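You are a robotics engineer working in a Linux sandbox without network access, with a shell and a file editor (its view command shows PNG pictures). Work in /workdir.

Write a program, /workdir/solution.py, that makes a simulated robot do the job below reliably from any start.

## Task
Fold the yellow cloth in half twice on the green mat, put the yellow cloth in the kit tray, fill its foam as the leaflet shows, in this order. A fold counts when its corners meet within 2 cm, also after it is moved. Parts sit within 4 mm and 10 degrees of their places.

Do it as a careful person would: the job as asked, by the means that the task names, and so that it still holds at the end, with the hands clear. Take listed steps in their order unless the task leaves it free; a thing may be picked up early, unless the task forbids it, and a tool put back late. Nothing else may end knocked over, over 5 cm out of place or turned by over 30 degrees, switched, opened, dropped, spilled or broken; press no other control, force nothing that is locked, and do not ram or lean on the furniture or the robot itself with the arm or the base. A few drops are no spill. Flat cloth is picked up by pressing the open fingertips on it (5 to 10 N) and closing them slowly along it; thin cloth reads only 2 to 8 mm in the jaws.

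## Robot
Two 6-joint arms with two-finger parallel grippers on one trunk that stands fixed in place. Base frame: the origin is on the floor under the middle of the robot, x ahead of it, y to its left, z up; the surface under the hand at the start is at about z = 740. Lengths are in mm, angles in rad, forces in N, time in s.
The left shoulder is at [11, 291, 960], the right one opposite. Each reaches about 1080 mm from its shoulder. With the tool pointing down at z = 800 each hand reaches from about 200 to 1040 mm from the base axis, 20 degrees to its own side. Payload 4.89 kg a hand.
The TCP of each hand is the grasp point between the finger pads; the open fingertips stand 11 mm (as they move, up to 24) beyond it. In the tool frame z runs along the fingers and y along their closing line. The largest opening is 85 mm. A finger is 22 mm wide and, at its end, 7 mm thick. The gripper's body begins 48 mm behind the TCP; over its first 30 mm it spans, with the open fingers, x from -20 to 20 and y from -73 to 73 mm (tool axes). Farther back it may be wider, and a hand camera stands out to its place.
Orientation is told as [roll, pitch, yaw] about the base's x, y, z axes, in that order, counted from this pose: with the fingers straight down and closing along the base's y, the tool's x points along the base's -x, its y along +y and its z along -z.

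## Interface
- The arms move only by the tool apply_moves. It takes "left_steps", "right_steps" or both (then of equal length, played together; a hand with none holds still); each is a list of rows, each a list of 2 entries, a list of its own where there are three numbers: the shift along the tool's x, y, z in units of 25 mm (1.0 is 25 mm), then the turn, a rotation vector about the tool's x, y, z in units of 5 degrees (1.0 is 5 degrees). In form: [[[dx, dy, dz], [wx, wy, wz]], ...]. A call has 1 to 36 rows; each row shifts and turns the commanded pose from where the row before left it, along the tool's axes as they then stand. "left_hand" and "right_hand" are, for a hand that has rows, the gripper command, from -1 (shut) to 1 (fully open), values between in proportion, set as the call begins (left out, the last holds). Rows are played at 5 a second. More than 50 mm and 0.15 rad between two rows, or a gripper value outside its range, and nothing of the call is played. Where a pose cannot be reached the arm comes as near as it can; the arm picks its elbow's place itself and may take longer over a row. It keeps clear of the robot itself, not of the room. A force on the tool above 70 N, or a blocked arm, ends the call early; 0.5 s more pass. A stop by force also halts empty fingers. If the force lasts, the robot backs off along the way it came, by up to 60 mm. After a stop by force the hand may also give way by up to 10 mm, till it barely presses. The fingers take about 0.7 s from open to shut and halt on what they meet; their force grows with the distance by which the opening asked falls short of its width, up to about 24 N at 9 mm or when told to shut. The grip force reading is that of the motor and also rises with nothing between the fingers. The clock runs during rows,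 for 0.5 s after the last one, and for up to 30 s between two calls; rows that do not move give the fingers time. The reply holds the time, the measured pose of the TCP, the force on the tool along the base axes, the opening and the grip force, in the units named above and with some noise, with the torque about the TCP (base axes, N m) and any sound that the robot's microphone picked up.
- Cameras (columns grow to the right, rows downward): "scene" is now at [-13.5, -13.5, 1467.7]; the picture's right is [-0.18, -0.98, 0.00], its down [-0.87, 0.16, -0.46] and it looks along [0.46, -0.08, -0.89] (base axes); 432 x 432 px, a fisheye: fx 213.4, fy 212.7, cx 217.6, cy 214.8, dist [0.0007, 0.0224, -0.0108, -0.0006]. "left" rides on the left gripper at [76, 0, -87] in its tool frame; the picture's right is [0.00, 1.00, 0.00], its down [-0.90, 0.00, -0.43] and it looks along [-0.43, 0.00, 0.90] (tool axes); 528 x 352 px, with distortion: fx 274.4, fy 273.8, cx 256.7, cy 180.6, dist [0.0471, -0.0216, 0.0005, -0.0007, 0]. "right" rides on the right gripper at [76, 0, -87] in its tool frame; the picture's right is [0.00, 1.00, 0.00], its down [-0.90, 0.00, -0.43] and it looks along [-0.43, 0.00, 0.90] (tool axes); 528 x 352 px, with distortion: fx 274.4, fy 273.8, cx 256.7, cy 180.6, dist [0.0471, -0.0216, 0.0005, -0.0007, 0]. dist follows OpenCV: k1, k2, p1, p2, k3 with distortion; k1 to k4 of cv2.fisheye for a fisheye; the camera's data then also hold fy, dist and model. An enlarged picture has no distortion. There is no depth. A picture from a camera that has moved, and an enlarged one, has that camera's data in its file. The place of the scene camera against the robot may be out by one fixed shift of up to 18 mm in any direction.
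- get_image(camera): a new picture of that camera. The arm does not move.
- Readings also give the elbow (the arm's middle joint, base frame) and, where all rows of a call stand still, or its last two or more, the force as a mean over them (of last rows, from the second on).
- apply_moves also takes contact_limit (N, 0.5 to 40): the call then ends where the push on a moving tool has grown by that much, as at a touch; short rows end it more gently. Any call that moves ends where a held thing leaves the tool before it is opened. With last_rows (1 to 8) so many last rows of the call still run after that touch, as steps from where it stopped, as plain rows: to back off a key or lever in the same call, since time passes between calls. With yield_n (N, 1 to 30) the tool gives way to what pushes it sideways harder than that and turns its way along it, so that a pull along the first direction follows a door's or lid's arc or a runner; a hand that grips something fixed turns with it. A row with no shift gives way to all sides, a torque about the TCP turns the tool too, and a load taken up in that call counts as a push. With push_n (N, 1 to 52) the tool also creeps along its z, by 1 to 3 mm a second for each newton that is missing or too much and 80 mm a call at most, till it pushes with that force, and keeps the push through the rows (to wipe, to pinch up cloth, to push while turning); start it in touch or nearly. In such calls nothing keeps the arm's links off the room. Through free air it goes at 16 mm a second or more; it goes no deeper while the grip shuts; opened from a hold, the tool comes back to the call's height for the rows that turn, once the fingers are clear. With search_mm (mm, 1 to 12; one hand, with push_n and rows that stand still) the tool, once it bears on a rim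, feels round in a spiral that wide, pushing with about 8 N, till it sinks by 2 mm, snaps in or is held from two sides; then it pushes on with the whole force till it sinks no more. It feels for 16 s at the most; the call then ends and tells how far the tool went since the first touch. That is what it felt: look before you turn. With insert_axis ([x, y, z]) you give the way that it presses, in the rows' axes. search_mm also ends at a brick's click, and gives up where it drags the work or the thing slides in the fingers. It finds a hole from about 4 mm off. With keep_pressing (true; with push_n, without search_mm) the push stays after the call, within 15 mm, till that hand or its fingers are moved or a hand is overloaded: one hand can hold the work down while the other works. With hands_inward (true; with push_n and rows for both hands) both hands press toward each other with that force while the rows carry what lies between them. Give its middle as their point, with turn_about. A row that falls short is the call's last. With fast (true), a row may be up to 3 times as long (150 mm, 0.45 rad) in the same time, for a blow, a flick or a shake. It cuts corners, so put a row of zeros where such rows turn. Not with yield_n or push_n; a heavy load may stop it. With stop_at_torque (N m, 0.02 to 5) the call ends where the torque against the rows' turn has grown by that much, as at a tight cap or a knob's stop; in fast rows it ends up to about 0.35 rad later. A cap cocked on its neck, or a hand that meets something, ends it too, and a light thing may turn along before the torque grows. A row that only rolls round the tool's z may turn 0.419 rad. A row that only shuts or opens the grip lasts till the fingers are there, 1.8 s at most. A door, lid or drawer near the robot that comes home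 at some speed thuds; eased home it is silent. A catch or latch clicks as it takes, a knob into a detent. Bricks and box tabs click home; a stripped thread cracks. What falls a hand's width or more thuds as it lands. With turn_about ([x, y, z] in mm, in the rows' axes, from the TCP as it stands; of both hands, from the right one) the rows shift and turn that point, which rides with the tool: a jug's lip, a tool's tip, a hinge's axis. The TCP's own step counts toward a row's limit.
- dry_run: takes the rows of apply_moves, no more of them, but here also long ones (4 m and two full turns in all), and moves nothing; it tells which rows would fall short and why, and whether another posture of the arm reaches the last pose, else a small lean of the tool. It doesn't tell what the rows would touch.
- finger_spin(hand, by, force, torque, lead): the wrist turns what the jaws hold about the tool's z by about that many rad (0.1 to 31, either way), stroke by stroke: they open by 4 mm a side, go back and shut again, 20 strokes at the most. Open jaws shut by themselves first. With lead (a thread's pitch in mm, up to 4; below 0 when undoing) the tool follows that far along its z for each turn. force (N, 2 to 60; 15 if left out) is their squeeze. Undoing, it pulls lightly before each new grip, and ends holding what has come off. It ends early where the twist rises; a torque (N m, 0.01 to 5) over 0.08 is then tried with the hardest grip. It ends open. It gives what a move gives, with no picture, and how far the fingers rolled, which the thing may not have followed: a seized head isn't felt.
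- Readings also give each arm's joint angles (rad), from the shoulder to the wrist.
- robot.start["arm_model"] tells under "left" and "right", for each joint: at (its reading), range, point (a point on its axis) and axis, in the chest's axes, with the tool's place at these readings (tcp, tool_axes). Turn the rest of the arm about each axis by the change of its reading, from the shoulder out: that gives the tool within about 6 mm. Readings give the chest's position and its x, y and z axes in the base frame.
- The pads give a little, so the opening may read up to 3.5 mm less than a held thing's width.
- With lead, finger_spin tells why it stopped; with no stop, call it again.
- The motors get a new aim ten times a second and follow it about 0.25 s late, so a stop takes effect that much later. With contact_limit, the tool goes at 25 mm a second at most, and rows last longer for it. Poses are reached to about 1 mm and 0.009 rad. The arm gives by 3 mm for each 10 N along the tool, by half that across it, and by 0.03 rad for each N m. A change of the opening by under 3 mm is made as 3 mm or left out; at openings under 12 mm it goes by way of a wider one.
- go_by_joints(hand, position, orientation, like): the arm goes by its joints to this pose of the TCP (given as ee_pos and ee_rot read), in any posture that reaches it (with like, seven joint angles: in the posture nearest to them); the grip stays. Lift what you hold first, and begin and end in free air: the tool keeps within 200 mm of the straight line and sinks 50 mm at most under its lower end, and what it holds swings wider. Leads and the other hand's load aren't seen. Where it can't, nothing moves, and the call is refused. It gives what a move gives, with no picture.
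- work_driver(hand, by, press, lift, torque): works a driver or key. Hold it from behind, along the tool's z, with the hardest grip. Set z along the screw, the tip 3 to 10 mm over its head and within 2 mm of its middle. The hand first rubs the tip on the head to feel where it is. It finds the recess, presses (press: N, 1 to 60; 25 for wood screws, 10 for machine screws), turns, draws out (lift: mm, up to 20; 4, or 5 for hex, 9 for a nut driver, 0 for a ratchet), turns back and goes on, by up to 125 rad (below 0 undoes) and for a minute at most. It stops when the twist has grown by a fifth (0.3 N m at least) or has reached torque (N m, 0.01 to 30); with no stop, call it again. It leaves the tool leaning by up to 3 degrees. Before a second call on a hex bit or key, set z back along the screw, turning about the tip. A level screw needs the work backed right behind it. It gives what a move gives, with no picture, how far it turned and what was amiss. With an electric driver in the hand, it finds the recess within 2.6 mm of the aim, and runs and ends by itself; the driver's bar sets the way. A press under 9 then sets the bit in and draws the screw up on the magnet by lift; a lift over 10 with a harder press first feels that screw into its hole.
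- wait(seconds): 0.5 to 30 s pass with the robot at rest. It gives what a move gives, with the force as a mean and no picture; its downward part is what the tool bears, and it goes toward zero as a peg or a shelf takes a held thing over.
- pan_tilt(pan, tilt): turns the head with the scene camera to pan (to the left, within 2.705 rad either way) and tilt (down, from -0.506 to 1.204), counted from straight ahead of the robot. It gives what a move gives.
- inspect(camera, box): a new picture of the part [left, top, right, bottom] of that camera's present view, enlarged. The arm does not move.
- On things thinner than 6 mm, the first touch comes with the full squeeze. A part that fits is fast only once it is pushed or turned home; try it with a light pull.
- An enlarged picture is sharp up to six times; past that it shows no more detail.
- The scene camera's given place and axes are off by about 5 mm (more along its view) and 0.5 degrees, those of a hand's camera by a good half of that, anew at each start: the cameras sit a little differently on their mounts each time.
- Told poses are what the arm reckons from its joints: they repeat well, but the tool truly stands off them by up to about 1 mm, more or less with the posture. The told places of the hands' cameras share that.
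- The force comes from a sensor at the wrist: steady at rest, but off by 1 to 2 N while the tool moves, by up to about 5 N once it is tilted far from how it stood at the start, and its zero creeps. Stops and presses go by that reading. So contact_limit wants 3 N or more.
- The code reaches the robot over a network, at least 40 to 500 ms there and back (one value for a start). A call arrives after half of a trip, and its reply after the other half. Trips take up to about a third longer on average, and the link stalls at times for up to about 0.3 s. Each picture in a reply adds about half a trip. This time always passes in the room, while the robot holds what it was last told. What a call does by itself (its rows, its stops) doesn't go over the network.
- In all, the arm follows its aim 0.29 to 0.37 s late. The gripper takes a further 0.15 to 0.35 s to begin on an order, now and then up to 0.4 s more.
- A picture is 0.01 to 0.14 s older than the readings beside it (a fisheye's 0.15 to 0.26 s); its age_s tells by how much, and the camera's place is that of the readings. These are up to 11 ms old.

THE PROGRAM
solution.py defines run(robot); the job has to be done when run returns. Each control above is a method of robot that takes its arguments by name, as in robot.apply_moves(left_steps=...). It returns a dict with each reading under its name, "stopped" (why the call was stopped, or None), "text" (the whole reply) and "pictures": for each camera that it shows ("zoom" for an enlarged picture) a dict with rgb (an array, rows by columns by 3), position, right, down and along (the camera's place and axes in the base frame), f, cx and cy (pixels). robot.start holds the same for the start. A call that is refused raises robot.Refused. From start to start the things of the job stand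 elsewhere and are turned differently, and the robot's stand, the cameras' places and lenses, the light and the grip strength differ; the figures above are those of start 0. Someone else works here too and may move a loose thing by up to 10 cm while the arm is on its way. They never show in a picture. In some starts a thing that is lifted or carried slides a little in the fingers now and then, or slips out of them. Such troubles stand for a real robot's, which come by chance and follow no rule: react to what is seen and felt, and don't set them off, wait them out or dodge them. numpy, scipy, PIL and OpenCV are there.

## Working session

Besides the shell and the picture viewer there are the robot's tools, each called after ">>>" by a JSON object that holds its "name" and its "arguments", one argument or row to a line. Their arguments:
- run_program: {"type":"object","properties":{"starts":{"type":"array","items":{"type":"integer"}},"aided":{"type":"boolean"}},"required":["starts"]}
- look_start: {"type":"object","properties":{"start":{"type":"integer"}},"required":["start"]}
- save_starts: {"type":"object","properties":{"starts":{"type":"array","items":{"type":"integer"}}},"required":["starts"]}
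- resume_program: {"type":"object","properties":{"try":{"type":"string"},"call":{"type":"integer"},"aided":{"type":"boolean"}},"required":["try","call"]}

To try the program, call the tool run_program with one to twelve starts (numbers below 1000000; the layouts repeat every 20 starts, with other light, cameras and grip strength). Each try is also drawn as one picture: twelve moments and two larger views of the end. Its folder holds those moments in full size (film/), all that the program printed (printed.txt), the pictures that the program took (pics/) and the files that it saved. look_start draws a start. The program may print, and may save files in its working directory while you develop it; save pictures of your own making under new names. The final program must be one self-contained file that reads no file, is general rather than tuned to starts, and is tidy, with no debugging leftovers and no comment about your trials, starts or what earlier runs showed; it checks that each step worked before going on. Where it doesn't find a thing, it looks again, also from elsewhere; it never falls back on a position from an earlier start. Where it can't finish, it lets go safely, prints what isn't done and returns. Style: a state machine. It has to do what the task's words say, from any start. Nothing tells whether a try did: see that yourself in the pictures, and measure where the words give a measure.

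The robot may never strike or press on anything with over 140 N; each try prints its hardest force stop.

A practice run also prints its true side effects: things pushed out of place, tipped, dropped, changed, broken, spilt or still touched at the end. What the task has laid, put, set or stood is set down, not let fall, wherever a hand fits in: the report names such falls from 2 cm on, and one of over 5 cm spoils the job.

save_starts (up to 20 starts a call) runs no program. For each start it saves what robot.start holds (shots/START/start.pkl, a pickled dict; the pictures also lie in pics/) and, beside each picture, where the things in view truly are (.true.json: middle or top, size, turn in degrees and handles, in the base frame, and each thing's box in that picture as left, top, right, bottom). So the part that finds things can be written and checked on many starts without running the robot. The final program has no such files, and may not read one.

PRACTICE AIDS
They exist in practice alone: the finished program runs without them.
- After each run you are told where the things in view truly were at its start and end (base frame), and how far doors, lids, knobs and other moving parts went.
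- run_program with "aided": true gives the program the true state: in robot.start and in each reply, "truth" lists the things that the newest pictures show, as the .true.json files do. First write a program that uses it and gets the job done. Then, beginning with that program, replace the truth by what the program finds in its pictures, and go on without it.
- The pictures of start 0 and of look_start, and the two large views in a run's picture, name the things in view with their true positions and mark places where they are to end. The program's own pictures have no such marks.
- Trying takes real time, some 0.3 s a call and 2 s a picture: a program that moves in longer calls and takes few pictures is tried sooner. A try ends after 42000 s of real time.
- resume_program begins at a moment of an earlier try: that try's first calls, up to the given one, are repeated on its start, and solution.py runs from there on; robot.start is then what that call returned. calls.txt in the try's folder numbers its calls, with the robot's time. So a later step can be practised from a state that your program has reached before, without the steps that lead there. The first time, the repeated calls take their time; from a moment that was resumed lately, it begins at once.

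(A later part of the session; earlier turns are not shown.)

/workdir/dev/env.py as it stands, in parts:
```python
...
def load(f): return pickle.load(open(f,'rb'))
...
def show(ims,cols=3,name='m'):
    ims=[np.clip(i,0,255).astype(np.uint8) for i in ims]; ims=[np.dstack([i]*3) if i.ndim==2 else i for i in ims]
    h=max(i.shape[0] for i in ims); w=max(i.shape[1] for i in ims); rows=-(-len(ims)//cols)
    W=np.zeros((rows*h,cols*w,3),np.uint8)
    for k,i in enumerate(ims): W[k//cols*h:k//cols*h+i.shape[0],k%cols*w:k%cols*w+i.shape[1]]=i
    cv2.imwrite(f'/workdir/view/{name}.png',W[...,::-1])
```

```bash
cd /workdir && cat src/30_eyes.py src/40_cloth.py
```

```text
# ----------------------------------------------------------------- cameras

def project(picture, points):
    """Pixels of base-frame points."""
    ray = np.asarray(points, float) - picture["position"]
    depth = ray @ picture["along"]
    ahead = depth > 1
    depth = np.where(ahead, depth, 1.0)
    x, y = ray @ picture["right"] / depth, ray @ picture["down"] / depth
    if picture.get("model") == "fisheye":
        radius = np.hypot(x, y) + 1e-9
        angle = np.arctan(radius)
        gain = angle * np.polyval([*picture["dist"][::-1], 1.0], angle ** 2) / radius
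        x, y = x * gain, y * gain
    elif "dist" in picture:
        k1, k2, p1, p2, k3 = picture["dist"]
        r2 = np.minimum(x * x + y * y, 2.0)
        gain = np.polyval([k3, k2, k1, 1.0], r2)
        x, y = (x * gain + 2 * p1 * x * y + p2 * (r2 + 2 * x * x),
                y * gain + p1 * (r2 + 2 * y * y) + 2 * p2 * x * y)
    column = np.where(ahead, picture["cx"] + picture["f"] * x, -1e4)
    return np.stack([column, picture["cy"] + picture.get("fy", picture["f"]) * y], -1)


def sample(picture, points):
    """The colours that a picture shows at a grid of base-frame points, and which of them it shows at all."""
    pixels = project(picture, points).astype(np.float32)
    height, width = picture["rgb"].shape[:2]
    seen = ((pixels >= 0) & (pixels <= (width - 1, height - 1))).all(-1)
    return cv2.remap(picture["rgb"].astype(np.float32), pixels, None, cv2.INTER_LINEAR), seen


class Plan:
    """A picture redrawn to scale on a level plane: rows run along x, columns along y."""

    def __init__(self, picture, centre, half, z, step=1.0):
        self.step = step
        self.origin = np.asarray(centre[:2], float) - half
        line = np.arange(int(2 * half / step) + 1) * step
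        grid = np.broadcast_arrays(self.origin[0] + line[:, None], self.origin[1] + line[None, :], z)
        self.rgb, self.seen = sample(picture, np.stack(grid, -1))

    def points(self, cells):
        """Base-frame x, y of (column, row) cells."""
        return self.origin + np.asarray(cells, float).reshape(-1, 2)[:, ::-1] * self.step

    def outlines(self, mask, least_area):
        """Outlines of a mask's patches, the largest first."""
        contours, _ = cv2.findContours(mask.astype(np.uint8), cv2.RETR_EXTERNAL, cv2.CHAIN_APPROX_NONE)
        outlines = sorted(map(self.points, contours), key=area, reverse=True)
        return [outline for outline in outlines if area(outline) > least_area]


def channels(rgb, blur=1.0):
    return cv2.split(cv2.GaussianBlur(rgb.astype(np.float32), (0, 0), blur) + 1)


def yellow(rgb):
    r, g, b = channels(rgb)
    return (r > 0.85 * g) & (r < 1.55 * g) & (b < 0.66 * g) & (g > 25)


def mat_green(rgb):
    r, g, b = channels(rgb, 2.0)
    return (g > 1.3 * r) & (g > 1.05 * b) & (g > 25)


class Eyes:
    """Pictures, those of the hand cameras corrected for how each sits on its mount."""

    CAMERA = vec(76, 0, -87 - TIP)      # from the fingertips, in the tool's axes
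    SIGHT = unit(vec(-0.26, 0, 0.97))   # the middle of what it sees past the fingers

    def __init__(self, robot, arms):
        self.robot, self.arms = robot, arms
        self.mount = {hand: np.zeros(6) for hand in HANDS}

    @staticmethod
    def view_axes(picture):
        return np.stack([picture[key] for key in ("right", "down", "along")], 1)

    def corrected(self, picture, mount):
        axes = self.view_axes(picture)
        right, down, along = (axes @ Rotation.from_rotvec(mount[3:], degrees=True).as_matrix()).T
        return dict(picture, position=picture["position"] + axes @ mount[:3], right=right, down=down, along=along)

    def picture(self, hand):
        return self.corrected(self.robot.get_image(camera=hand)["pictures"][hand], self.mount[hand])

    def look(self, hand, point, distance, yaw=0.0):
        """A picture of a point from as nearly above it as the hand reaches, with the other hand away."""
        for lean in range(0, 50, 5):
            axes = leaned(tool(yaw, 15), (self.arms.body.base[hand] - point)[:2], lean)
            tip = point - axes @ (self.CAMERA + distance * self.SIGHT)
            if self.arms.body.reaches(hand, at(tip, max(tip[2], CLEAR)), axes):
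                break
        self.arms.travel({**self.arms.PARK, hand: (tip, axes)}, FULL_OPEN)
        self.arms.rest([hand], 1)
        return self.picture(hand)

    def survey(self, colour, least_area):
        """The middle of the largest patch of a colour on the table, found with the head camera."""
        self.arms.travel(self.arms.PARK)
        for pan, tilt in ((0.0, 0.9), (0.5, 0.8), (-0.5, 0.8)):
            self.robot.pan_tilt(pan=pan, tilt=tilt)
            plan = Plan(self.robot.get_image(camera="scene")["pictures"]["scene"], vec(700, 0), 520, MAT, 2.0)
            for outline in plan.outlines(colour(plan.rgb), least_area):
                return centroid(cv2.convexHull(outline.astype(np.float32)))
        raise StepFailed(f"nothing {colour.__name__.replace('_', ' ')} is in sight")

    def find_mat(self, place):
        for shift in (vec(0, 0), vec(-40, 40), vec(40, -40)):
            plan = Plan(self.look("left", at(place + shift, MAT), 430), place, 360, MAT, 2.0)
            patches = plan.outlines(mat_green(plan.rgb), 3000)
            if patches:
                mat, size = box(np.concatenate(patches))
                if size.min() > 1.2 * CLOTH:
                    return mat
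        raise StepFailed("the mat's edges are not in sight")

    def calibrate(self, hand, spot):
        """Find the mount's error that makes the mat's lines agree in pictures from several sides."""
        self.mount[hand] = np.zeros(6)
        views = []
        for yaw, pitch, height in ((-120, 0, 110), (-60, 20, 210), (0, -10, 110), (60, 10, 130)):
            pose = at(spot, MAT + height), tool(SIDE[hand] * yaw, pitch)
            self.arms.travel({**self.arms.PARK, hand: pose}, 0, MAT + 110 if views else CLEAR)
            self.arms.rest([hand], 1)
            picture = self.picture(hand)
            plan = Plan(picture, spot, 220, MAT, 0.5)
            views.append((picture, plan.points(self.crossings(plan))))

        def on_mat(picture, points, mount):
            new = self.corrected(picture, mount)
            rays = np.insert(points, 2, MAT, 1) - picture["position"]
            rays = rays @ self.view_axes(picture) @ self.view_axes(new).T
            return (new["position"] + rays * (MAT - new["position"][2]) / rays[:, 2:])[:, :2]

        pairs = [(i, j, np.argwhere(np.linalg.norm(views[i][1][:, None] - views[j][1], axis=2) < 22))
                 for i in range(len(views)) for j in range(i)]

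        def misfit(mount):
            points = [on_mat(*view, mount) for view in views]
            errors = [points[i][match[:, 0]] - points[j][match[:, 1]] for i, j, match in pairs]
            return np.concatenate([np.concatenate(errors).ravel(), mount[:3] / 15, mount[3:] / 1.5])

        fit = least_squares(misfit, least_squares(misfit, np.zeros(6), loss="soft_l1").x, loss="cauchy", f_scale=0.3)
        DEV("calibrate", hand, fit.x.round(2).tolist(), len(fit.fun), np.sum(np.abs(fit.fun) < 0.5), np.median(np.abs(fit.fun)).round(3))
        if np.sum(np.abs(fit.fun) < 0.5) < 40:
            raise StepFailed(f"the {hand} camera sees too little of the mat")
        self.mount[hand] = fit.x

    @staticmethod
    def crossings(plan):
        """The cells where the mat's lines cross."""
        grey = np.log(plan.rgb.sum(2) + 10)
        lines = cv2.GaussianBlur(grey, (0, 0), 3)
        xx, xy, yy = (cv2.Sobel(lines, cv2.CV_32F, 2 - order, order) for order in range(3))
        peak = -(xx + yy) / 2 - np.hypot((xx - yy) / 2, xy)
        on_mat = cv2.erode(mat_green(plan.rgb).astype(np.uint8), np.ones((31, 31)), borderValue=0) > 0
        tops = (peak == cv2.dilate(peak, np.ones((81, 81)))) & on_mat
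        cells = []
        for row, column in np.argwhere(tops & (peak > 0.4 * np.max(peak[tops], initial=0))):
            near = lines[row - 1:row + 2, column - 1:column + 2]
            slope = vec(near[1, 2] - near[1, 0], near[2, 1] - near[0, 1]) / 2
            bend = vec(near[1, 2] + near[1, 0], near[2, 1] + near[0, 1]) - 2 * near[1, 1]
            cells.append(vec(column, row) - slope / bend)
        return cells


# ------------------------------------------------------------------- cloth

class Pair:
    """Both hands side by side on the cloth; its frame lies midway between them."""

    def __init__(self, left, right, splay=0.0, yaws=(-90.0, 90.0)):
        self.frame = Frame((left + right) / 2, bearing(left - right) - 90)
        self.half = norm(left - right) / 2
        self.splay = dict(zip(HANDS, np.broadcast_to(splay, 2)))
        self.yaws = dict(zip(HANDS, yaws))

    def poses(self, frame, height, lean=0.0):
        """The hands about a frame, at a height over the mat, the wrists leaned back."""
        poses = {}
        for hand in HANDS:
            axes = leaned(tool(frame.yaw + self.yaws[hand]), SIDE[hand] * frame.left, self.splay[hand])
            poses[hand] = at(frame.point(0, SIDE[hand] * self.half), MAT + height), leaned(axes, -frame.ahead, lean)
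        return poses

    def along(self, frame, stations):
        """The path through stations (ahead of a frame, height, lean)."""
        return [self.poses(frame.moved(ahead), height, lean) for ahead, height, lean in stations]

    def toward(self, goal, share):
        """A frame part of the way from the pair's own to another one."""
        start = self.frame
        return Frame(start.origin + share * (goal.origin - start.origin), start.yaw + share * wrap(goal.yaw - start.yaw))

    def carried(self, goal, heights, leans):
        """The path to another frame, with the heights and leans spread evenly along it."""
        return [self.poses(self.toward(goal, share), *(np.interp(share, np.linspace(0, 1, len(values)), values)
                                                       for values in (heights, leans))) for share in np.linspace(0, 1, 9)]


def edge_point(outline, frame, left=0.0):
    """Where the outline ends straight ahead of a frame, so far to the left."""
    local = frame.local(outline)
    near = local[np.abs(local[:, 1] - left) < 6]
    if not len(near):
        raise StepFailed("the cloth has an odd shape")
    return frame.point(near[:, 0].max(), left)


def edge_direction(outline, corner, inward):
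    """The way the outline runs from a corner, to the side that leads more inward."""
    start = np.roll(outline, -np.argmin(np.linalg.norm(outline - corner, axis=1)), 0)
    ways = [unit(side[np.argmax(np.linalg.norm(side - corner, axis=1) > 60)] - corner) for side in (start, start[::-1])]
    return max(ways, key=lambda way: way @ inward)


class Cloth:
    """Opening, folding and stowing the cloth."""

    PRESS = 3.5
    FLAP = 48.0         # a pleat this far from the hem falls open again by its weight
    INSET = 13.0        # of a pinch from the side
    HELD = 0.8          # the jaws read more than this with cloth in them

    def __init__(self, arms, eyes, mat):
        self.arms, self.eyes, self.mat = arms, eyes, mat
        self.home = Frame((min(mat.origin[0] - 40, 710), max(mat.origin[1] - 75, 20)), mat.yaw)
        self.place = mat.origin
        self.outline = None
        self.wanted = {}
        self.trail = mat.ahead      # the side that trailed when it was last laid, and so lies open

    def look(self, distance=420.0, thickness=2.0):
        for _ in range(4):
            picture = self.eyes.look("left", at(self.place, MAT), distance)
            plan = Plan(picture, self.place, 260, MAT + thickness)
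            outlines = plan.outlines(yellow(plan.rgb), 5000)
            if not outlines:
                self.place = self.eyes.survey(yellow, 5000)
                continue
            aim, self.place, self.outline = self.place, centroid(outlines[0]), outlines[0]
            if norm(self.place - aim) < 45:
                DEV("look", round(area(self.outline)), box(self.outline)[1].round(), box(self.outline)[0].yaw, TRUE())
                SAVE(plan, "look")
                return
        raise StepFailed("the cloth is not in full view")

    def check_hold(self, hands=HANDS):
        if not all(self.HELD < self.arms.width(hand) < 14 for hand in hands):
            raise StepFailed("the cloth is not in the fingers")

    def bear(self, hands, opening, next_opening):
        """Close the fingertips a little and even out their press on the cloth; tells how far off it is then."""
        def excess(hand):
            return self.arms.force(hand)[2] - self.wanted[hand]

        growth = drawn_back(opening) - drawn_back(next_opening)
        self.arms.nudge({hand: (growth + excess(hand) / STIFFNESS) * UP for hand in hands}, next_opening)
        return max(abs(excess(hand)) for hand in hands)

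    def press(self, poses, opening, force=PRESS, height=MAT + 110):
        """Set the open fingertips on the cloth."""
        self.arms.travel({hand: (tip + 30 * UP, axes) for hand, (tip, axes) in poses.items()}, opening, height)
        self.arms.rest(poses, 2)
        self.wanted.update({hand: self.arms.force(hand)[2] + force for hand in poses})
        self.arms.follow([{hand: (tip - drawn_back(opening) * UP, axes) for hand, (tip, axes) in poses.items()}], speed=100)
        if not any(self.bear(poses, opening, opening) < 1 for _ in range(14)):
            raise StepFailed("the fingertips do not rest on the cloth")
        DEV("  pressed", {h: round(self.arms.tip(h)[2] - MAT + drawn_back(opening), 1) for h in poses})

    def tighten(self, hands):
        """Jaws that have halted on loose cloth squeeze fully only on a new order."""
        slack = [hand for hand in hands if self.arms.squeeze(hand) < 15]
        if slack:
            self.arms.rest(slack, 1, 3.1)
            self.arms.rest(slack, 1, 0)

    def shut(self, hands):
        self.arms.rest(hands, 1, 0)
        self.tighten(hands)

    def close(self, hands, opening):
        """Close the pressed fingertips step by step; tells which hands caught nothing."""
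        openings = [*np.linspace(opening, 14, round((opening - 14) / 9) + 1), 0]
        for before, after in zip(openings, openings[1:]):
            self.bear(hands, before, after)
        self.tighten(hands)
        DEV("  take", {h: (self.arms.width(h), self.arms.squeeze(h)) for h in hands}, TRUE())
        return [hand for hand in hands if self.arms.width(hand) < self.HELD]

    def pinch(self, poses, openings, force=PRESS, height=MAT + 110):
        """Pinch up the top layer; a hand that misses tries the next opening."""
        for opening in openings:
            self.press(poses, opening, force, height)
            poses = {hand: poses[hand] for hand in self.close(poses, opening)}
            if not poses:
                return
        raise StepFailed("the fingers did not catch the cloth")

    def let_go(self, hands=HANDS):
        """Open the jaws at once, so that the pleat in them springs out, and leave upward."""
        self.arms.rest(hands, 5, 70)
        self.arms.shift(hands, 50 * UP, speed=120)

    def set_down(self):
        """Lay whatever the fingers still hold on the mat, trailing, and let it go."""
        hands = [hand for hand in HANDS if self.HELD < self.arms.width(hand) < 14]
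        if hands:
            middle = np.mean([self.arms.tip(hand) for hand in hands], 0)
            onward = 1 if middle[0] < self.home.origin[0] else -1
            self.arms.shift(HANDS, at(self.home.point(110 * onward, 0), MAT + 25) - middle, speed=120)
            self.place, self.trail = self.home.origin, -onward * self.home.ahead
        self.let_go()

    def corners(self, outward, fan=45.0):
        return [extreme(self.outline, heading(outward + turn)) for turn in (fan, -fan)]

    def draw_near(self):
        """Drag the cloth by its near end toward the robot, till both hands reach its far end."""
        way = unit(vec(200, 0) - self.place)
        near = self.outline[self.outline @ way > (self.outline @ way).max() - 70].mean(0) - 8 * way
        ends = list(zip(HANDS, self.corners(0)))
        pull = next((pull for pull in range(0, 250, 10)
                     if all(self.arms.body.reaches(hand, at(end + pull * way, MAT + 130), tool()) for hand, end in ends)), 250) + 40
        self.pinch({"left": (at(near, MAT + 8), tool())}, (60, 70, 80))
        self.arms.follow([{"left": (at(near + run * way, MAT + 17), tool())} for run in (0, pull)], speed=140)
        self.let_go(["left"])
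        self.place, self.trail = self.place + pull * way, -way

    def open_end(self):
        """The middle of the edge that trailed, facing outward, and that edge's length."""
        left, right = self.corners(box(self.outline, bearing(self.trail))[0].yaw)
        return Frame((left + right) / 2, bearing(left - right) - 90), norm(left - right)

    def lies_open(self):
        """Whether the cloth lies at its full width; the tuck at the end that was held falls out later."""
        end, length = self.open_end()
        ahead, left = end.local(self.outline).T
        if length < CLOTH - 8 or ahead.max() > 9 or ahead.min() > -0.8 * CLOTH:
            return False
        DEV("  widths", length, [round(np.ptp(left[np.abs(ahead + share * CLOTH) < 3])) for share in (0.1, 0.25, 0.5, 0.7)])
        return all(abs(np.ptp(left[np.abs(ahead + share * CLOTH) < 3]) - CLOTH) < 6 for share in (0.25, 0.5, 0.7))

    def lift_plans(self, corners):
        """Ways to take two corners and hang the cloth over the mat: (grips, pair, direction to lay it, path)."""
        for ends, yaws in product(sorted((corners, corners[::-1]), key=lambda ends: -ends[0][1]),
                                  ((-90, 90), (90, 90), (-90, -90))):
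            inward = unit(self.place - (ends[0] + ends[1]) / 2)
            sides = [edge_direction(self.outline, corner, inward) for corner in ends]
            spots = [corner + self.FLAP * side + self.INSET * left_of(side) * np.sign(left_of(side) @ (self.place - corner))
                     for corner, side in zip(ends, sides)]
            pair = Pair(*spots, np.interp(norm(spots[0] - spots[1]), (80, 180), (14, 0)), yaws)
            onward = -np.sign(pair.frame.ahead @ inward)
            grips = {hand: (at(spot, MAT + 4), leaned(tool(bearing(-onward * side) + pair.yaws[hand]),
                                                      SIDE[hand] * pair.frame.left, pair.splay[hand]))
                     for hand, spot, side in zip(HANDS, spots, sides)}
            start = {hand: (tip + 60 * UP, axes) for hand, (tip, axes) in grips.items()}
            pair.frame = pair.frame.moved(-40 * onward)
            path = pair.carried(self.home.moved(-150 * onward), (120, 215, 275, 290), (0, 0 if onward > 0 else 22))
            if self.arms.body.gap(start) > 2 * self.arms.LEAST_GAP and self.arms.can_follow(path, start, 10):
                yield grips, pair, onward, path

    def shake_out(self, crosswise=False):
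        """Lift the cloth by the ends of its fullest edge, let it hang taut and lay it down trailing."""
        yaw = box(self.outline, bearing(self.trail))[0].yaw
        edges = [self.corners(yaw + turn, 50) for turn in (0, 90, -90, 180)]
        if not crosswise:
            edges = edges[:1]
        else:
            edges.sort(key=lambda edge: abs(norm(np.subtract(*edge)) - CLOTH))
        plan = next((plan for edge in edges for plan in self.lift_plans(edge)), None)
        if plan is None:
            return self.draw_near()
        grips, pair, onward, path = plan
        DEV("  edges", [round(norm(np.subtract(*e))) for e in edges], [g[0] for g in grips.values()], pair.yaws)
        self.pinch(grips, (50, 56, 62))
        self.arms.follow(path)
        hang, lean = self.home.moved(-150 * onward), 0 if onward > 0 else 22
        pair.half, pair.splay = 145, dict.fromkeys(HANDS, 0)
        self.arms.follow([pair.poses(hang, 290, lean)], speed=20, contact_limit=3)
        pair.half = norm(self.arms.tip("left") - self.arms.tip("right")) / 2 - 1
        DEV("  gap", round(2 * pair.half + 2), onward, [self.arms.width(h) for h in HANDS], TRUE())
        self.arms.follow([pair.poses(hang.moved(onward * run), height, lean if height > 180 else 0) for run, height in
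                          ((-15, 255), (30, 212), (160, 75), (220, 24), (250, 10))], speed=150)
        self.arms.rest(HANDS, 4, 26)
        self.arms.follow([pair.poses(hang.moved(onward * run), height) for run, height in ((295, 16), (295, 60))], speed=90)
        self.place, self.trail = self.home.origin, -onward * self.home.ahead

    def spread(self):
        for _ in range(7):
            self.look()
            if self.lies_open():
                return
            try:
                self.shake_out()
            except HoldLost as e:
                DEV("LOST", e)
                self.set_down()
        raise StepFailed("the cloth does not lie open")

    def lay_folded(self, pair, goal):
        """Lift the pinched line till both halves hang together, lay them down trailing and leave the fold at the goal."""
        self.arms.follow([pair.poses(pair.frame, 20), pair.poses(pair.frame, 175, 10)], speed=110)
        self.arms.follow(pair.carried(goal.moved(235), (175, 147), (10, 30)), speed=150)
        self.arms.rest(HANDS, 2)
        DEV("  hangs", [self.arms.width(h) for h in HANDS], self.arms.tip("right"), TRUE())
        self.check_hold()
        self.arms.follow(pair.along(goal, ((230, 137, 30), (180, 128, 30), (140, 118, 30), (100, 106, 30), (75, 92, 30),
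                                           (45, 60, 30), (27, 25, 28), (16, 10, 25), (0, 8, 22))), speed=90)
        self.arms.rest(HANDS, 1, 20)
        self.arms.follow(pair.along(goal, ((-28, 60, 22), (-40, 120, 0))), speed=100)
        self.place, self.trail = goal.point(60, 0), goal.ahead

    def fold_once(self):
        middles = [self.open_end()[0].moved(-CLOTH / 2, 0, turn) for turn in (90, -90)]
        ends = [edge_point(self.outline, middle) - 12 * middle.ahead for middle in middles]
        pair = Pair(*sorted(ends, key=lambda end: -end[1]), yaws=(90, 90))
        self.pinch(pair.poses(pair.frame, 2), (39, 42, 45), 5)
        self.lay_folded(pair, Frame((self.mat.origin[0] - 42, max(self.mat.origin[1], 180)), self.mat.yaw - 90))
        self.look(thickness=3)

    def fold_twice(self):
        """A pinch takes one layer only, so at the open edge the top one is creased and slid aside to bare the lower."""
        middle = self.open_end()[0]
        hems, fold = edge_point(self.outline, middle), edge_point(self.outline, middle.moved(0, 0, 180))
        out, axes = middle.ahead, tool(middle.yaw + 180)
        self.arms.travel(self.arms.PARK)
        self.press({"right": (at(hems - 14 * out, MAT + 3), axes)}, 39, 4)
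        self.arms.nudge({"right": at(-26 * out, 0)})
        self.close(["right"], 39)
        self.arms.rest(["right"], 1, 39)
        self.arms.follow([{"right": (at(hems - inset * out, MAT + 30), axes)} for inset in (38, 7)])
        pair = Pair(fold + 22 * out, hems - 7 * out, splay=(2, 0))
        self.pinch(pair.poses(pair.frame, 2), (40, 42, 44), 6.5)
        SHOT("inner")
        self.lay_folded(pair, Frame((self.mat.origin[0] - 145, max(self.mat.origin[1] - 120, 20)), self.mat.yaw))
        self.look(300, 8)

    def stow(self, bay):
        """Scoop the folded cloth up by its second fold and draw it over the foam into the tray."""
        frame = box(self.outline, bearing(-self.trail))[0]
        right, left = (frame.local(corner)[1] for corner in self.corners(frame.yaw, 60))
        pair = Pair(edge_point(self.outline, frame, left + 19), edge_point(self.outline, frame, right - 14), (9, -5))
        opening = 32
        poses = {hand: (tip + opening / 2 * axes[:, 1] * np.sign(axes[2, 1]), axes)
                 for hand, (tip, axes) in pair.poses(pair.frame.moved(-10), 6.2, 35).items()}
        self.arms.travel({hand: (tip + 30 * UP, axes) for hand, (tip, axes) in poses.items()}, opening, MAT + 110)
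        self.arms.follow([poses], speed=60)
        self.arms.shift(HANDS, at(15 * pair.frame.ahead, 0), speed=25)
        self.shut(HANDS)
        SHOT("shut")
        DEV("  shut", [self.arms.width(h) for h in HANDS], TRUE())
        self.check_hold()
        lift = pair.poses(pair.frame.moved(30), 50, 30)
        pair.frame = pair.frame.moved(80)
        self.arms.follow([lift, *pair.carried(bay.moved(170), (170, 195, 195, 178), (20, 40))], speed=120)
        self.arms.rest(HANDS, 2)
        DEV("  hangs", [self.arms.width(h) for h in HANDS], self.arms.tip("right"), TRUE())
        self.arms.follow(pair.along(bay, ((170, 163, 40), (130, 153, 40), (98, 138, 38), (65, 108, 35), (0, 50, 25),
                                          (-35, 24, 12), (-50, 9, 4), (-64, 8, 0))), speed=70)
        DEV("  laid", [self.arms.force(h) for h in HANDS], TRUE())
        self.arms.rest(HANDS, 1, 18)
        self.arms.shift(HANDS, 50 * UP, speed=60)
        self.place, self.trail = bay.origin, bay.ahead
        self.look(300, 8)
```

```bash
cd /workdir && cat dev/wrap.py dev/x.py dev/j1.py dev/j2.py dev/r6.py dev/short.sh dev/see.sh; ls runs | tail -30
```

```text
# ---- dev wrapper
import sys as _sys, os as _os, time as _time, pickle as _pickle, traceback as _tb
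np.set_printoptions(precision=1,suppress=True,linewidth=200,legacy='1.25')
_LOG=None; _RES=None; SPY=None
def LOG(*a):
    print(*a,file=_LOG,flush=True)
def DEV(*a):
    a=[round(float(v),1) if isinstance(v,float) and abs(v)>1 else v for v in a]
    if SPY is None: return print(*a)
    print(SPY.n,*a,file=_RES,flush=True); LOG('##',*a)
def TRUE():
    C=SPY.corners()
    return f"{C.astype(int).tolist()} top {SPY.truth['yellow cloth']['top_z']:.0f} sp {max(norm(p-q) for p in C for q in C):.0f}".replace(', ',',') if len(C) else ''
class Spy:
    def __init__(s,r):
        s._r=r; s.start=dict(r.start); s.Refused=r.Refused; s.n=0; s.t0=_time.time(); s.truth={}; s._t(r.start); s.hist=[]; s.time=0
        if 'arm_model' not in s.start or 'left_ee_pos' not in s.start:
            s.start=dict(s.wait(seconds=0.5)); s.start['arm_model']=_pickle.load(open('/workdir/shots/0/start.pkl','rb'))['arm_model']
    def _t(s,r):
        for t in r.get('truth') or []: s.truth[t['name']+('_top' if 'top' in t else '')]=t
    def corners(s):
        return np.array(s.truth['yellow cloth']['own_corners']) if 'yellow cloth' in s.truth else np.zeros((0,3))
    def __getattr__(s,name):
        def call(**kw):
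            st=[f.name for f in _tb.extract_stack()[:-1] if f.name not in('play','follow','go','shift','rest','run','_run','<module>','call','_run_code','_run_module_as_main','main')][-3:]
            r=getattr(s._r,name)(**kw); s.n+=1; s._t(r); s.time=r.get('time',s.time)
            o={k:(len(v) if k.endswith('steps') else (round(v,2) if isinstance(v,float) else v)) for k,v in kw.items()}
            line=f"{s.n} t={s.time} r={_time.time()-s.t0:.0f} {'>'.join(st)} {name if name!='apply_moves' else ''} {str(o).replace(chr(39),'')}"
            for h in HANDS:
                if h+'_steps' in kw and h+'_ee_pos' in r:
                    line+=f"\n     {h[0]} {r[h+'_ee_pos']} {np.degrees(r[h+'_ee_rot'])} F{r[h+'_contact_force']} w{r[h+'_width']} g{r[h+'_grasp_force']}"
            if r.get('stopped'): line+='\n     STOP '+r['stopped'][:160]
            for l in r['text'].split('\n'):
                if 'sound' in l or 'heard' in l or 'reach' in l or 'search' in l or name=='dry_run': line+='\n     '+l
            if name=='apply_moves' and r.get('truth') and len(s.corners()): line+="\n     C "+TRUE()
            LOG(line)
            for p in r.get('pictures',{}).values():
                _pickle.dump(dict(pic=p,truth=dict(s.truth),reading=s.hist[-1] if s.hist else None,where=st),open(f'p{s.n:03d}.pkl','wb'))
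            if 'left_ee_pos' in r: s.hist=[{k:v for k,v in r.items() if k!='pictures'}]
            return r
        return call
def SAVE(plan,name,marks=()):
    if SPY is None: return
    o=np.clip(plan.rgb,0,255).astype(np.uint8).copy()
    for ms,col in((SPY.corners(),(255,0,0)),(marks,(0,0,255))):
        for q in ms: cv2.circle(o,tuple(int(round(v)) for v in ((np.array(q[:2])-plan.origin)/plan.step)[::-1]),5,col,2)
    cv2.imwrite(f'o{SPY.n:03d}_{name}.png',o[::-1,::-1,::-1])
SHOTS=[]
def SHOT(name):
    for h in SHOTS:
        r=SPY.inspect(camera=h,box=[137,160,377,310]); cv2.imwrite(f'o{SPY.n:03d}_{name}.png',r['pictures']['zoom']['rgb'][::-1,::-1,::-1])
_run=run
def run(robot):
    global _LOG,_RES,SPY
    _LOG=open('log.txt','w'); _RES=open('res.txt','w'); SPY=Spy(robot); LOG(_os.getcwd())
    try: _run(SPY)
    except StepFailed as e: DEV('FAILED',e)
def RUN(): return int(_os.path.basename(_os.getcwd())[:3])
def zs(robot,h,name,box=[157,170,357,290]):
    r=robot.inspect(camera=h,box=box); cv2.imwrite(f'o{SPY.n:03d}_{name}.png',r['pictures']['zoom']['rgb'][::-1,::-1,::-1])
def snap(robot,p,name,half=35):
    q=project(robot.get_image(camera='scene')['pictures']['scene'],p)
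    r=robot.inspect(camera='scene',box=[int(q[0]-half),int(q[1]-half*.7),int(q[0]+half),int(q[1]+half*.7)])
    cv2.imwrite(f'o{SPY.n:03d}_{name}.png',r['pictures']['zoom']['rgb'][...,::-1])
def setup(robot,src=None):
    import glob
    a=Arms(robot); a.reading=robot.wait(seconds=0.5); e=Eyes(robot,a); s=int(_os.getcwd().split('start')[-1])
    f=sorted(glob.glob(f'/workdir/runs/*_start{s}/mount.pkl'))
    if f: e.mount=_pickle.load(open(f[-1],'rb'))
    robot.get_image(camera='scene'); bay=vec(*SPY.truth['kit tray_top']['top'][:2])
    c=Cloth(a,e,Frame(bay+[95,370],0)); c.place=vec(*SPY.truth['yellow cloth']['centre'][:2])
    return a,e,c,Frame(bay,0),s
def run(robot):
    arms=Arms(robot); eyes=Eyes(robot,arms)
    m=eyes.survey(mat_green,40000)
    eyes.calibrate('left',m+vec(-90,-50)); _pickle.dump(eyes.mount,open('mount.pkl','wb'))
    mat=eyes.find_mat(m); bay=vec(*SPY.truth['kit tray_top']['top'][:2]); DEV('mat',m-bay-[95,370],mat.origin-bay-[95,370],mat.yaw)
    cloth=Cloth(arms,eyes,mat)
    try:
        cloth.spread(); DEV('FOLD1'); cloth.fold_once(); DEV('FOLD2'); cloth.fold_twice(); DEV('STOW'); cloth.stow(Frame(bay,0),50 if int(_os.getcwd().split("start")[-1])%2 else 62)
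    except StepFailed as e: DEV('FAILED',e)
def run(robot):
    arms=Arms(robot); eyes=Eyes(robot,arms); s=int(_os.getcwd().split('start')[-1])
    import glob
    if 'kit tray_top' not in SPY.truth: arms.travel(arms.PARK); robot.pan_tilt(pan=0,tilt=0.9); robot.get_image(camera='scene')
    bay=vec(*SPY.truth['kit tray_top']['top'][:2]); m=bay+[95,370]
    f=sorted(glob.glob(f'/workdir/runs/*_start{s}/mount.pkl'))
    if f: eyes.mount=_pickle.load(open(f[-1],'rb'))
    else: eyes.calibrate('left',m+vec(-90,-50)); _pickle.dump(eyes.mount,open('mount.pkl','wb'))
    c=Cloth(arms,eyes,Frame(m,0)); c.place=vec(*SPY.truth['yellow cloth']['centre'][:2])
    def apart(k): C=SPY.corners(); return max(sorted(norm(p-q) for q in C)[k] for p in C)
    c.spread(); c.fold_once(); DEV('FOLD1',apart(1))
    if apart(1)>24: return
    c.fold_twice(); DEV('FOLD2',apart(3))
    if apart(3)>28: return
    c.stow(Frame(bay,0)); DEV('STOW',apart(3))
def run(robot):
    a,e,c,bay,s=setup(robot); B=[137,150,377,320]
    c.trail=vec(0,-1); c.look(thickness=3)
    middle=c.open_end()[0]; hems,fold=edge_point(c.outline,middle),edge_point(c.outline,middle.moved(0,0,180)); out=middle.ahead
    axes=tool(middle.yaw+180); a.travel(a.PARK)
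    c.press({"right":(at(hems-14*out,MAT+3),axes)},39,4); a.nudge({"right":at(-17*out,0)}); zs(robot,'right','slid',B)
    a.follow([{"right":(at(hems-31*out,MAT+25),axes)},{"right":(at(hems-10*out,MAT+25),axes)}]); a.rest(['right'],2); zs(robot,'right','bare',B); DEV('bare',hems,TRUE())
    psi=14
    pair=Pair(fold+22*out,hems-(3+10.7)*out,splay=(0,psi))
    poses=pair.poses(pair.frame,2); poses['right']=(poses['right'][0]+11*np.sin(np.radians(psi))*UP,poses['right'][1])
    c.press(poses,40,6); zs(robot,'right','pressed',B)
    for o,n in ((40,31),(31,22),(22,14),(14,0)):
        c.bear(HANDS,o,n)
        if n in(22,0): zs(robot,'right',f'c{n}',B)
    c.tighten(HANDS); DEV('take',[(a.width(h),a.squeeze(h)) for h in HANDS],TRUE())
    c.lay_folded(pair,Frame((c.mat.origin[0]-145,max(c.mat.origin[1]-120,20)),0)); c.look(300,8)
#!/bin/bash
n=${1:-$(ls runs | tail -1 | cut -d_ -f1)}
for d in $(ls -d runs/${n}_* | sort -V); do echo "== ${d#runs/}"; grep -v "edges\|hangs\|laid\|over\|calibrate\| mat \|pressed" $d/res.txt | sed -e 's/\[\[.*//; s/\[array.*)\]//; s/left/l/g; s/right/r/g' | tr -d "'" | cut -c1-90 | tr -s ' ' | tr '\n' ';'; echo; done
#!/bin/bash
# usage: see.sh cols width [how many runs]
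date +%H:%M; f=""
for n in $(ls runs | cut -d_ -f1 | uniq | tail -${3:-1}); do cat runs/${n}_*/res.txt | grep -v pressed; grep -hi "reach\|STOP\|sound" runs/${n}_*/log.txt | cut -c1-160; f="$f $(ls runs/${n}_*/o*.png | grep -v o00[0-5]_look)"; done
python3 dev/mont.py $1 $2 $f
080_start6
080_start8
080_start9
081_start9
082_start9
083_start9
084_start9
085_start9
086_start9
087_start9
088_start9
089_start9
090_start9
091_start0
091_start1
091_start10
091_start13
091_start14
091_start2
091_start3
091_start5
091_start6
091_start7
092_start9
093_start9
094_start9
095_start9
096_start9
097_start9
098_start9
```

```bash
cd /workdir
cat dev/env.py dev/mont.py dev/fake.py; ls runs/034_start0 runs/091_start6 data shots/0 shots/0/pics; python3 - <<'E'
import pickle,json
d=pickle.load(open('/workdir/data/look3.pkl','rb'))
for t in d['truth2']: print({k:v for k,v in t.items() if k not in('box',)})
E
```

```text
import glob,pickle,sys,os
for f in sorted(glob.glob('/workdir/src/*.py')): exec(compile(open(f).read(),f,'exec'))
np.set_printoptions(precision=2,suppress=True,linewidth=200)
def DEV(*a): print(*a)
def SAVE(*a,**k): pass
def TRUE(): return ''
def load(f): return pickle.load(open(f,'rb'))
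def corr(pic,m): return Eyes.corrected(Eyes,pic,m)
def show(ims,cols=3,name='m'):
    ims=[np.clip(i,0,255).astype(np.uint8) for i in ims]; ims=[np.dstack([i]*3) if i.ndim==2 else i for i in ims]
    h=max(i.shape[0] for i in ims); w=max(i.shape[1] for i in ims); rows=-(-len(ims)//cols)
    W=np.zeros((rows*h,cols*w,3),np.uint8)
    for k,i in enumerate(ims): W[k//cols*h:k//cols*h+i.shape[0],k%cols*w:k%cols*w+i.shape[1]]=i
    cv2.imwrite(f'/workdir/view/{name}.png',W[...,::-1])
import sys,glob,os
from PIL import Image, ImageDraw
def mont(fs,out,cols=3,w=528):
    ims=[Image.open(f).convert('RGB') for f in fs]
    ims=[i.resize((w,int(i.height*w/i.width)),Image.LANCZOS) for i in ims]
    rows=[ims[i:i+cols] for i in range(0,len(ims),cols)]
    H=sum(max(i.height for i in r) for r in rows)
    W=Image.new('RGB',(w*cols,H)); y=0; k=0; d=ImageDraw.Draw(W)
    for r in rows:
        for j,i in enumerate(r):
            W.paste(i,(j*w,y)); d.text((j*w+3,y+3),'/'.join(fs[k].split('/')[1:]).replace('pics/',''),fill=(255,0,0)); k+=1
        y+=max(i.height for i in r)
    W.save(out)
if __name__=='__main__':
    cols=int(sys.argv[1]); w=int(sys.argv[2]); mont(sys.argv[3:],'view/m.png',cols,w)
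# kinematic stand-in for offline checks
class Fake:
    class Refused(Exception): pass
    def __init__(s,n=0):
        s.start=load(f'/workdir/shots/{n}/start.pkl'); s.r={k:v for k,v in s.start.items()}; s.r['stopped']=None; s.r['text']=''; s.body=Body(s.start); s.worst=1e9
    def apply_moves(s,**kw):
        r=dict(s.r); P={h:(np.array(r[h+'_ee_pos'],float),Rotation.from_euler('xyz',r[h+'_ee_rot']).as_matrix()@TOOL_DOWN) for h in HANDS}
        n=max(len(kw.get(h+'_steps',[])) for h in HANDS); bad=set()
        for i in range(n):
            for h in HANDS:
                if h+'_steps' in kw:
                    d,w=map(np.array,kw[h+'_steps'][i]); assert norm(d)*25<=50 and np.radians(norm(w)*5)<=0.15,(d,w)
                    p,A=P[h]; P[h]=(p+A@d*25,A@Rotation.from_rotvec(w*5,degrees=True).as_matrix())
                    if not s.body.reaches(h,P[h][0]+TIP*P[h][1][:,2],P[h][1],0): bad.add(h); where=P[h][0]
        if bad:
            import traceback; print('   REACH',bad,where,[f.name+':'+str(f.lineno) for f in traceback.extract_stack()[-5:-2]])
        for h in HANDS:
            r[h+'_ee_pos']=P[h][0]; r[h+'_ee_rot']=Rotation.from_matrix(P[h][1]@TOOL_DOWN).as_euler('xyz')
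            if h+'_hand' in kw: r[h+'_width']=max(3,(kw[h+'_hand']+1)/2*85)
            z=(P[h][0]+TIP*P[h][1][:,2])[2]+drawn_back(r[h+'_width']); r[h+'_contact_force']=[0,0,max(0,MAT+2.5-z)*3.3]
        s.r=r; return r
data:
look0.pkl
look1.pkl
look10.pkl
look11.pkl
look12.pkl
look13.pkl
look14.pkl
look15.pkl
look16.pkl
look17.pkl
look18.pkl
look19.pkl
look2.pkl
look3.pkl
look4.pkl
look5.pkl
look6.pkl
look7.pkl
look8.pkl
look9.pkl

runs/034_start0:
calls.txt
film.png
log.txt
mount.pkl
p002.pkl
p004.pkl
p007.pkl
p010.pkl
p013.pkl
p016.pkl
p019.pkl
p022.pkl
p025.pkl
p028.pkl
p030.pkl
p033.pkl
p036.pkl
p039.pkl
p042.pkl
p045.pkl
p048.pkl
printed.txt
res.txt
solution.py

runs/091_start6:
calls.txt
film.png
log.txt
o003_look.png
o019_look.png
o041_look.png
o063_look.png
o085_look.png
o109_look.png
o132_look.png
o153_look.png
o189_look.png
o201_look.png
p003.pkl
p019.pkl
p041.pkl
p063.pkl
p085.pkl
p109.pkl
p132.pkl
p153.pkl
p189.pkl
p201.pkl
printed.txt
res.txt
solution.py

shots/0:
pics
start.pkl

shots/0/pics:
000_left.json
000_left.png
000_left.true.json
000_right.json
000_right.png
000_right.true.json
000_scene.json
000_scene.png
000_scene.true.json
{'name': 'yellow cloth', 'centre': [759.0, 264.0, 759.0], 'corners': [[658.0, 239.0, 772.0], [849.0, 171.0, 746.0], [891.0, 317.0, 745.0], [669.0, 318.0, 767.0]], 'top_z': 794.0, 'own_corners': [[721.0, 332.0, 761.0], [681.0, 264.0, 745.0], [849.0, 171.0, 746.0], [891.0, 317.0, 745.0]], 'lies_open': 0.32}
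{'name': 'green mat', 'top': [725.0, 180.0, 744.0], 'size': [480.0, 400.0], 'yaw': 90.0}
{'name': 'kit tray', 'top': [630.0, -190.0, 744.0], 'size': [190.0, 190.0], 'yaw': -90.0}
{'name': 'blue spray bottle', 'centre': [647.0, -431.0, 789.0], 'size': [32.0, 32.0, 98.0], 'yaw': -131.0, 'tilt': 0, 'foot_top_z': [740.0, 838.0]}
{'name': 'red primer bottle', 'centre': [664.0, -379.0, 774.0], 'size': [22.0, 22.0, 68.0], 'yaw': -6.0, 'tilt': 0, 'foot_top_z': [740.0, 808.0]}
{'name': 'green wax tube', 'centre': [808.0, -374.0, 780.0], 'size': [27.0, 27.0, 80.0], 'yaw': 58.0, 'tilt': 0, 'foot_top_z': [740.0, 820.0]}
{'name': 'pocket squeegee', 'centre': [559.0, -345.0, 789.0], 'size': [58.0, 2.0, 90.0], 'yaw': -90.0, 'tilt': 2, 'foot_top_z': [744.0, 834.0]}
{'name': 'felt block', 'centre': [470.0, -422.0, 770.0], 'size': [50.0, 18.0, 60.0], 'yaw': -134.0, 'tilt': 0, 'foot_top_z': [740.0, 800.0]}
{'name': 'kit tray', 'centre': [680.0, -190.0, 755.0], 'size': [200.0, 300.0, 30.0], 'yaw': -90.0, 'tilt': 0, 'foot_top_z': [740.0, 770.0]}
{'name': 'cleaning kit leaflet', 'centre': [984.0, -285.0, 873.0], 'size': [420.0, 193.0, 265.0], 'yaw': -90.0, 'tilt': 0, 'foot_top_z': [740.0, 1005.0]}
```

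View /workdir/start0/pics/000_right.png

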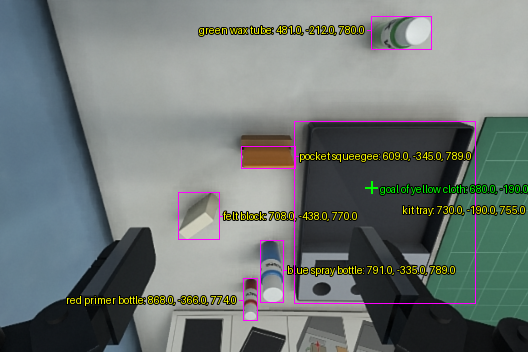

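```bash
cd /workdir && python3 - <<'E'
exec(open('dev/env.py').read())
ims=[load(f'runs/034_start0/p{n:03d}.pkl')['pic']['rgb'][::-1,::-1] for n in (33,39,42,45,48)]
d=load('data/look3.pkl'); print({k:(v.keys() if isinstance(v,dict) else type(v)) for k,v in d.items()})
ims.append(cv2.resize(d['leaf']['rgb'],(528,352)))
show(ims,3)
for n in range(20):
    T={t['name']+('_top' if 'top' in t else ''):t for t in load(f'data/look{n}.pkl')['truth']+load(f'data/look{n}.pkl')['truth2']}
    c=np.array(T['kit tray']['centre'][:2])
    print(n,c,T['kit tray']['yaw'],[(np.array(T[k]['centre'][:2])-c).astype(int).tolist() for k in ('blue spray bottle','red primer bottle','green wax tube','pocket squeegee','felt block','cleaning kit leaflet')],T['felt block']['yaw'],T['pocket squeegee']['tilt'])
E
```

```text
{'truth': <class 'list'>, 'left': dict_keys(['position', 'right', 'down', 'along', 'f', 'cx', 'cy', 'fy', 'dist', 'model', 'age_s', 'rgb']), 'zoom': dict_keys(['position', 'right', 'down', 'along', 'f', 'cx', 'cy', 'age_s', 'rgb']), 'right': dict_keys(['position', 'right', 'down', 'along', 'f', 'cx', 'cy', 'fy', 'dist', 'model', 'age_s', 'rgb']), 'leaf': dict_keys(['position', 'right', 'down', 'along', 'f', 'cx', 'cy', 'age_s', 'rgb']), 'truth2': <class 'list'>}
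0 [ 730. -190.] -90.0 [[61, -145], [138, -176], [-249, -22], [-121, -155], [-22, -248], [300, -112]] 129.0 2
1 [ 680. -190.] -90.0 [[-22, -216], [101, -259], [147, -161], [-121, -155], [-202, -106], [304, -95]] 130.0 2
2 [ 680. -190.] -90.0 [[-55, -156], [90, -195], [-237, -49], [-121, -155], [-3, -282], [279, -103]] -126.0 2
3 [ 680. -190.] -90.0 [[-33, -241], [-16, -189], [128, -184], [-121, -155], [-210, -232], [304, -95]] -134.0 2
4 [ 630. -190.] -90.0 [[103, -237], [129, -168], [-68, -154], [-121, -155], [29, -157], [281, -115]] -109.0 2
5 [ 630. -190.] -90.0 [[51, -220], [-13, -165], [135, -181], [-121, -155], [-52, -270], [289, -111]] -22.0 2
6 [ 730. -290.] -90.0 [[76, -180], [144, -178], [-8, -183], [-121, -155], [132, -240], [284, -100]] -168.0 2
7 [ 730. -240.] -90.0 [[-60, -259], [94, -187], [-226, -202], [-121, -155], [26, -193], [304, -95]] 24.0 2
8 [ 680. -240.] -90.0 [[18, -199], [94, -217], [24, -290], [-121, -155], [-47, -162], [293, -111]] 83.0 2
9 [ 630. -190.] -90.0 [[-25, -168], [-280, -95], [44, -159], [-121, -155], [33, -261], [267, -165]] -61.0 2
10 [ 680. -240.] -90.0 [[82, -276], [111, -171], [-11, -223], [-121, -155], [172, -169], [304, -95]] 109.0 2
11 [ 680. -190.] -90.0 [[73, -202], [55, -135], [-188, -32], [-121, -155], [-179, -271], [267, -124]] -5.0 2
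12 [ 630. -190.] -90.0 [[-293, -91], [-172, -246], [20, -237], [-121, -155], [65, -189], [272, -153]] -166.0 2
13 [ 680. -190.] -90.0 [[-226, -133], [114, -147], [-58, -197], [-121, -155], [23, -291], [296, -112]] -176.0 2
14 [ 630. -290.] -90.0 [[-25, -142], [-38, -240], [-245, -62], [-121, -155], [71, -180], [278, -115]] -167.0 2
15 [ 680. -290.] -90.0 [[-68, -235], [-30, -169], [15, -257], [-121, -155], [-286, -115], [281, -110]] -21.0 2
16 [ 680. -190.] -90.0 [[130, -147], [93, -213], [-58, -185], [-121, -155], [24, -165], [304, -95]] -51.0 2
17 [ 630. -240.] -90.0 [[127, -223], [91, -168], [13, -157], [-121, -155], [-16, -273], [296, -132]] -19.0 2
18 [ 680. -240.] -90.0 [[93, -227], [-25, -164], [-71, -291], [-121, -155], [91, -147], [294, -143]] 23.0 2
19 [ 680. -190.] -90.0 [[4, -254], [-65, -158], [112, -239], [-121, -155], [60, -172], [281, -129]] -123.0 2
```

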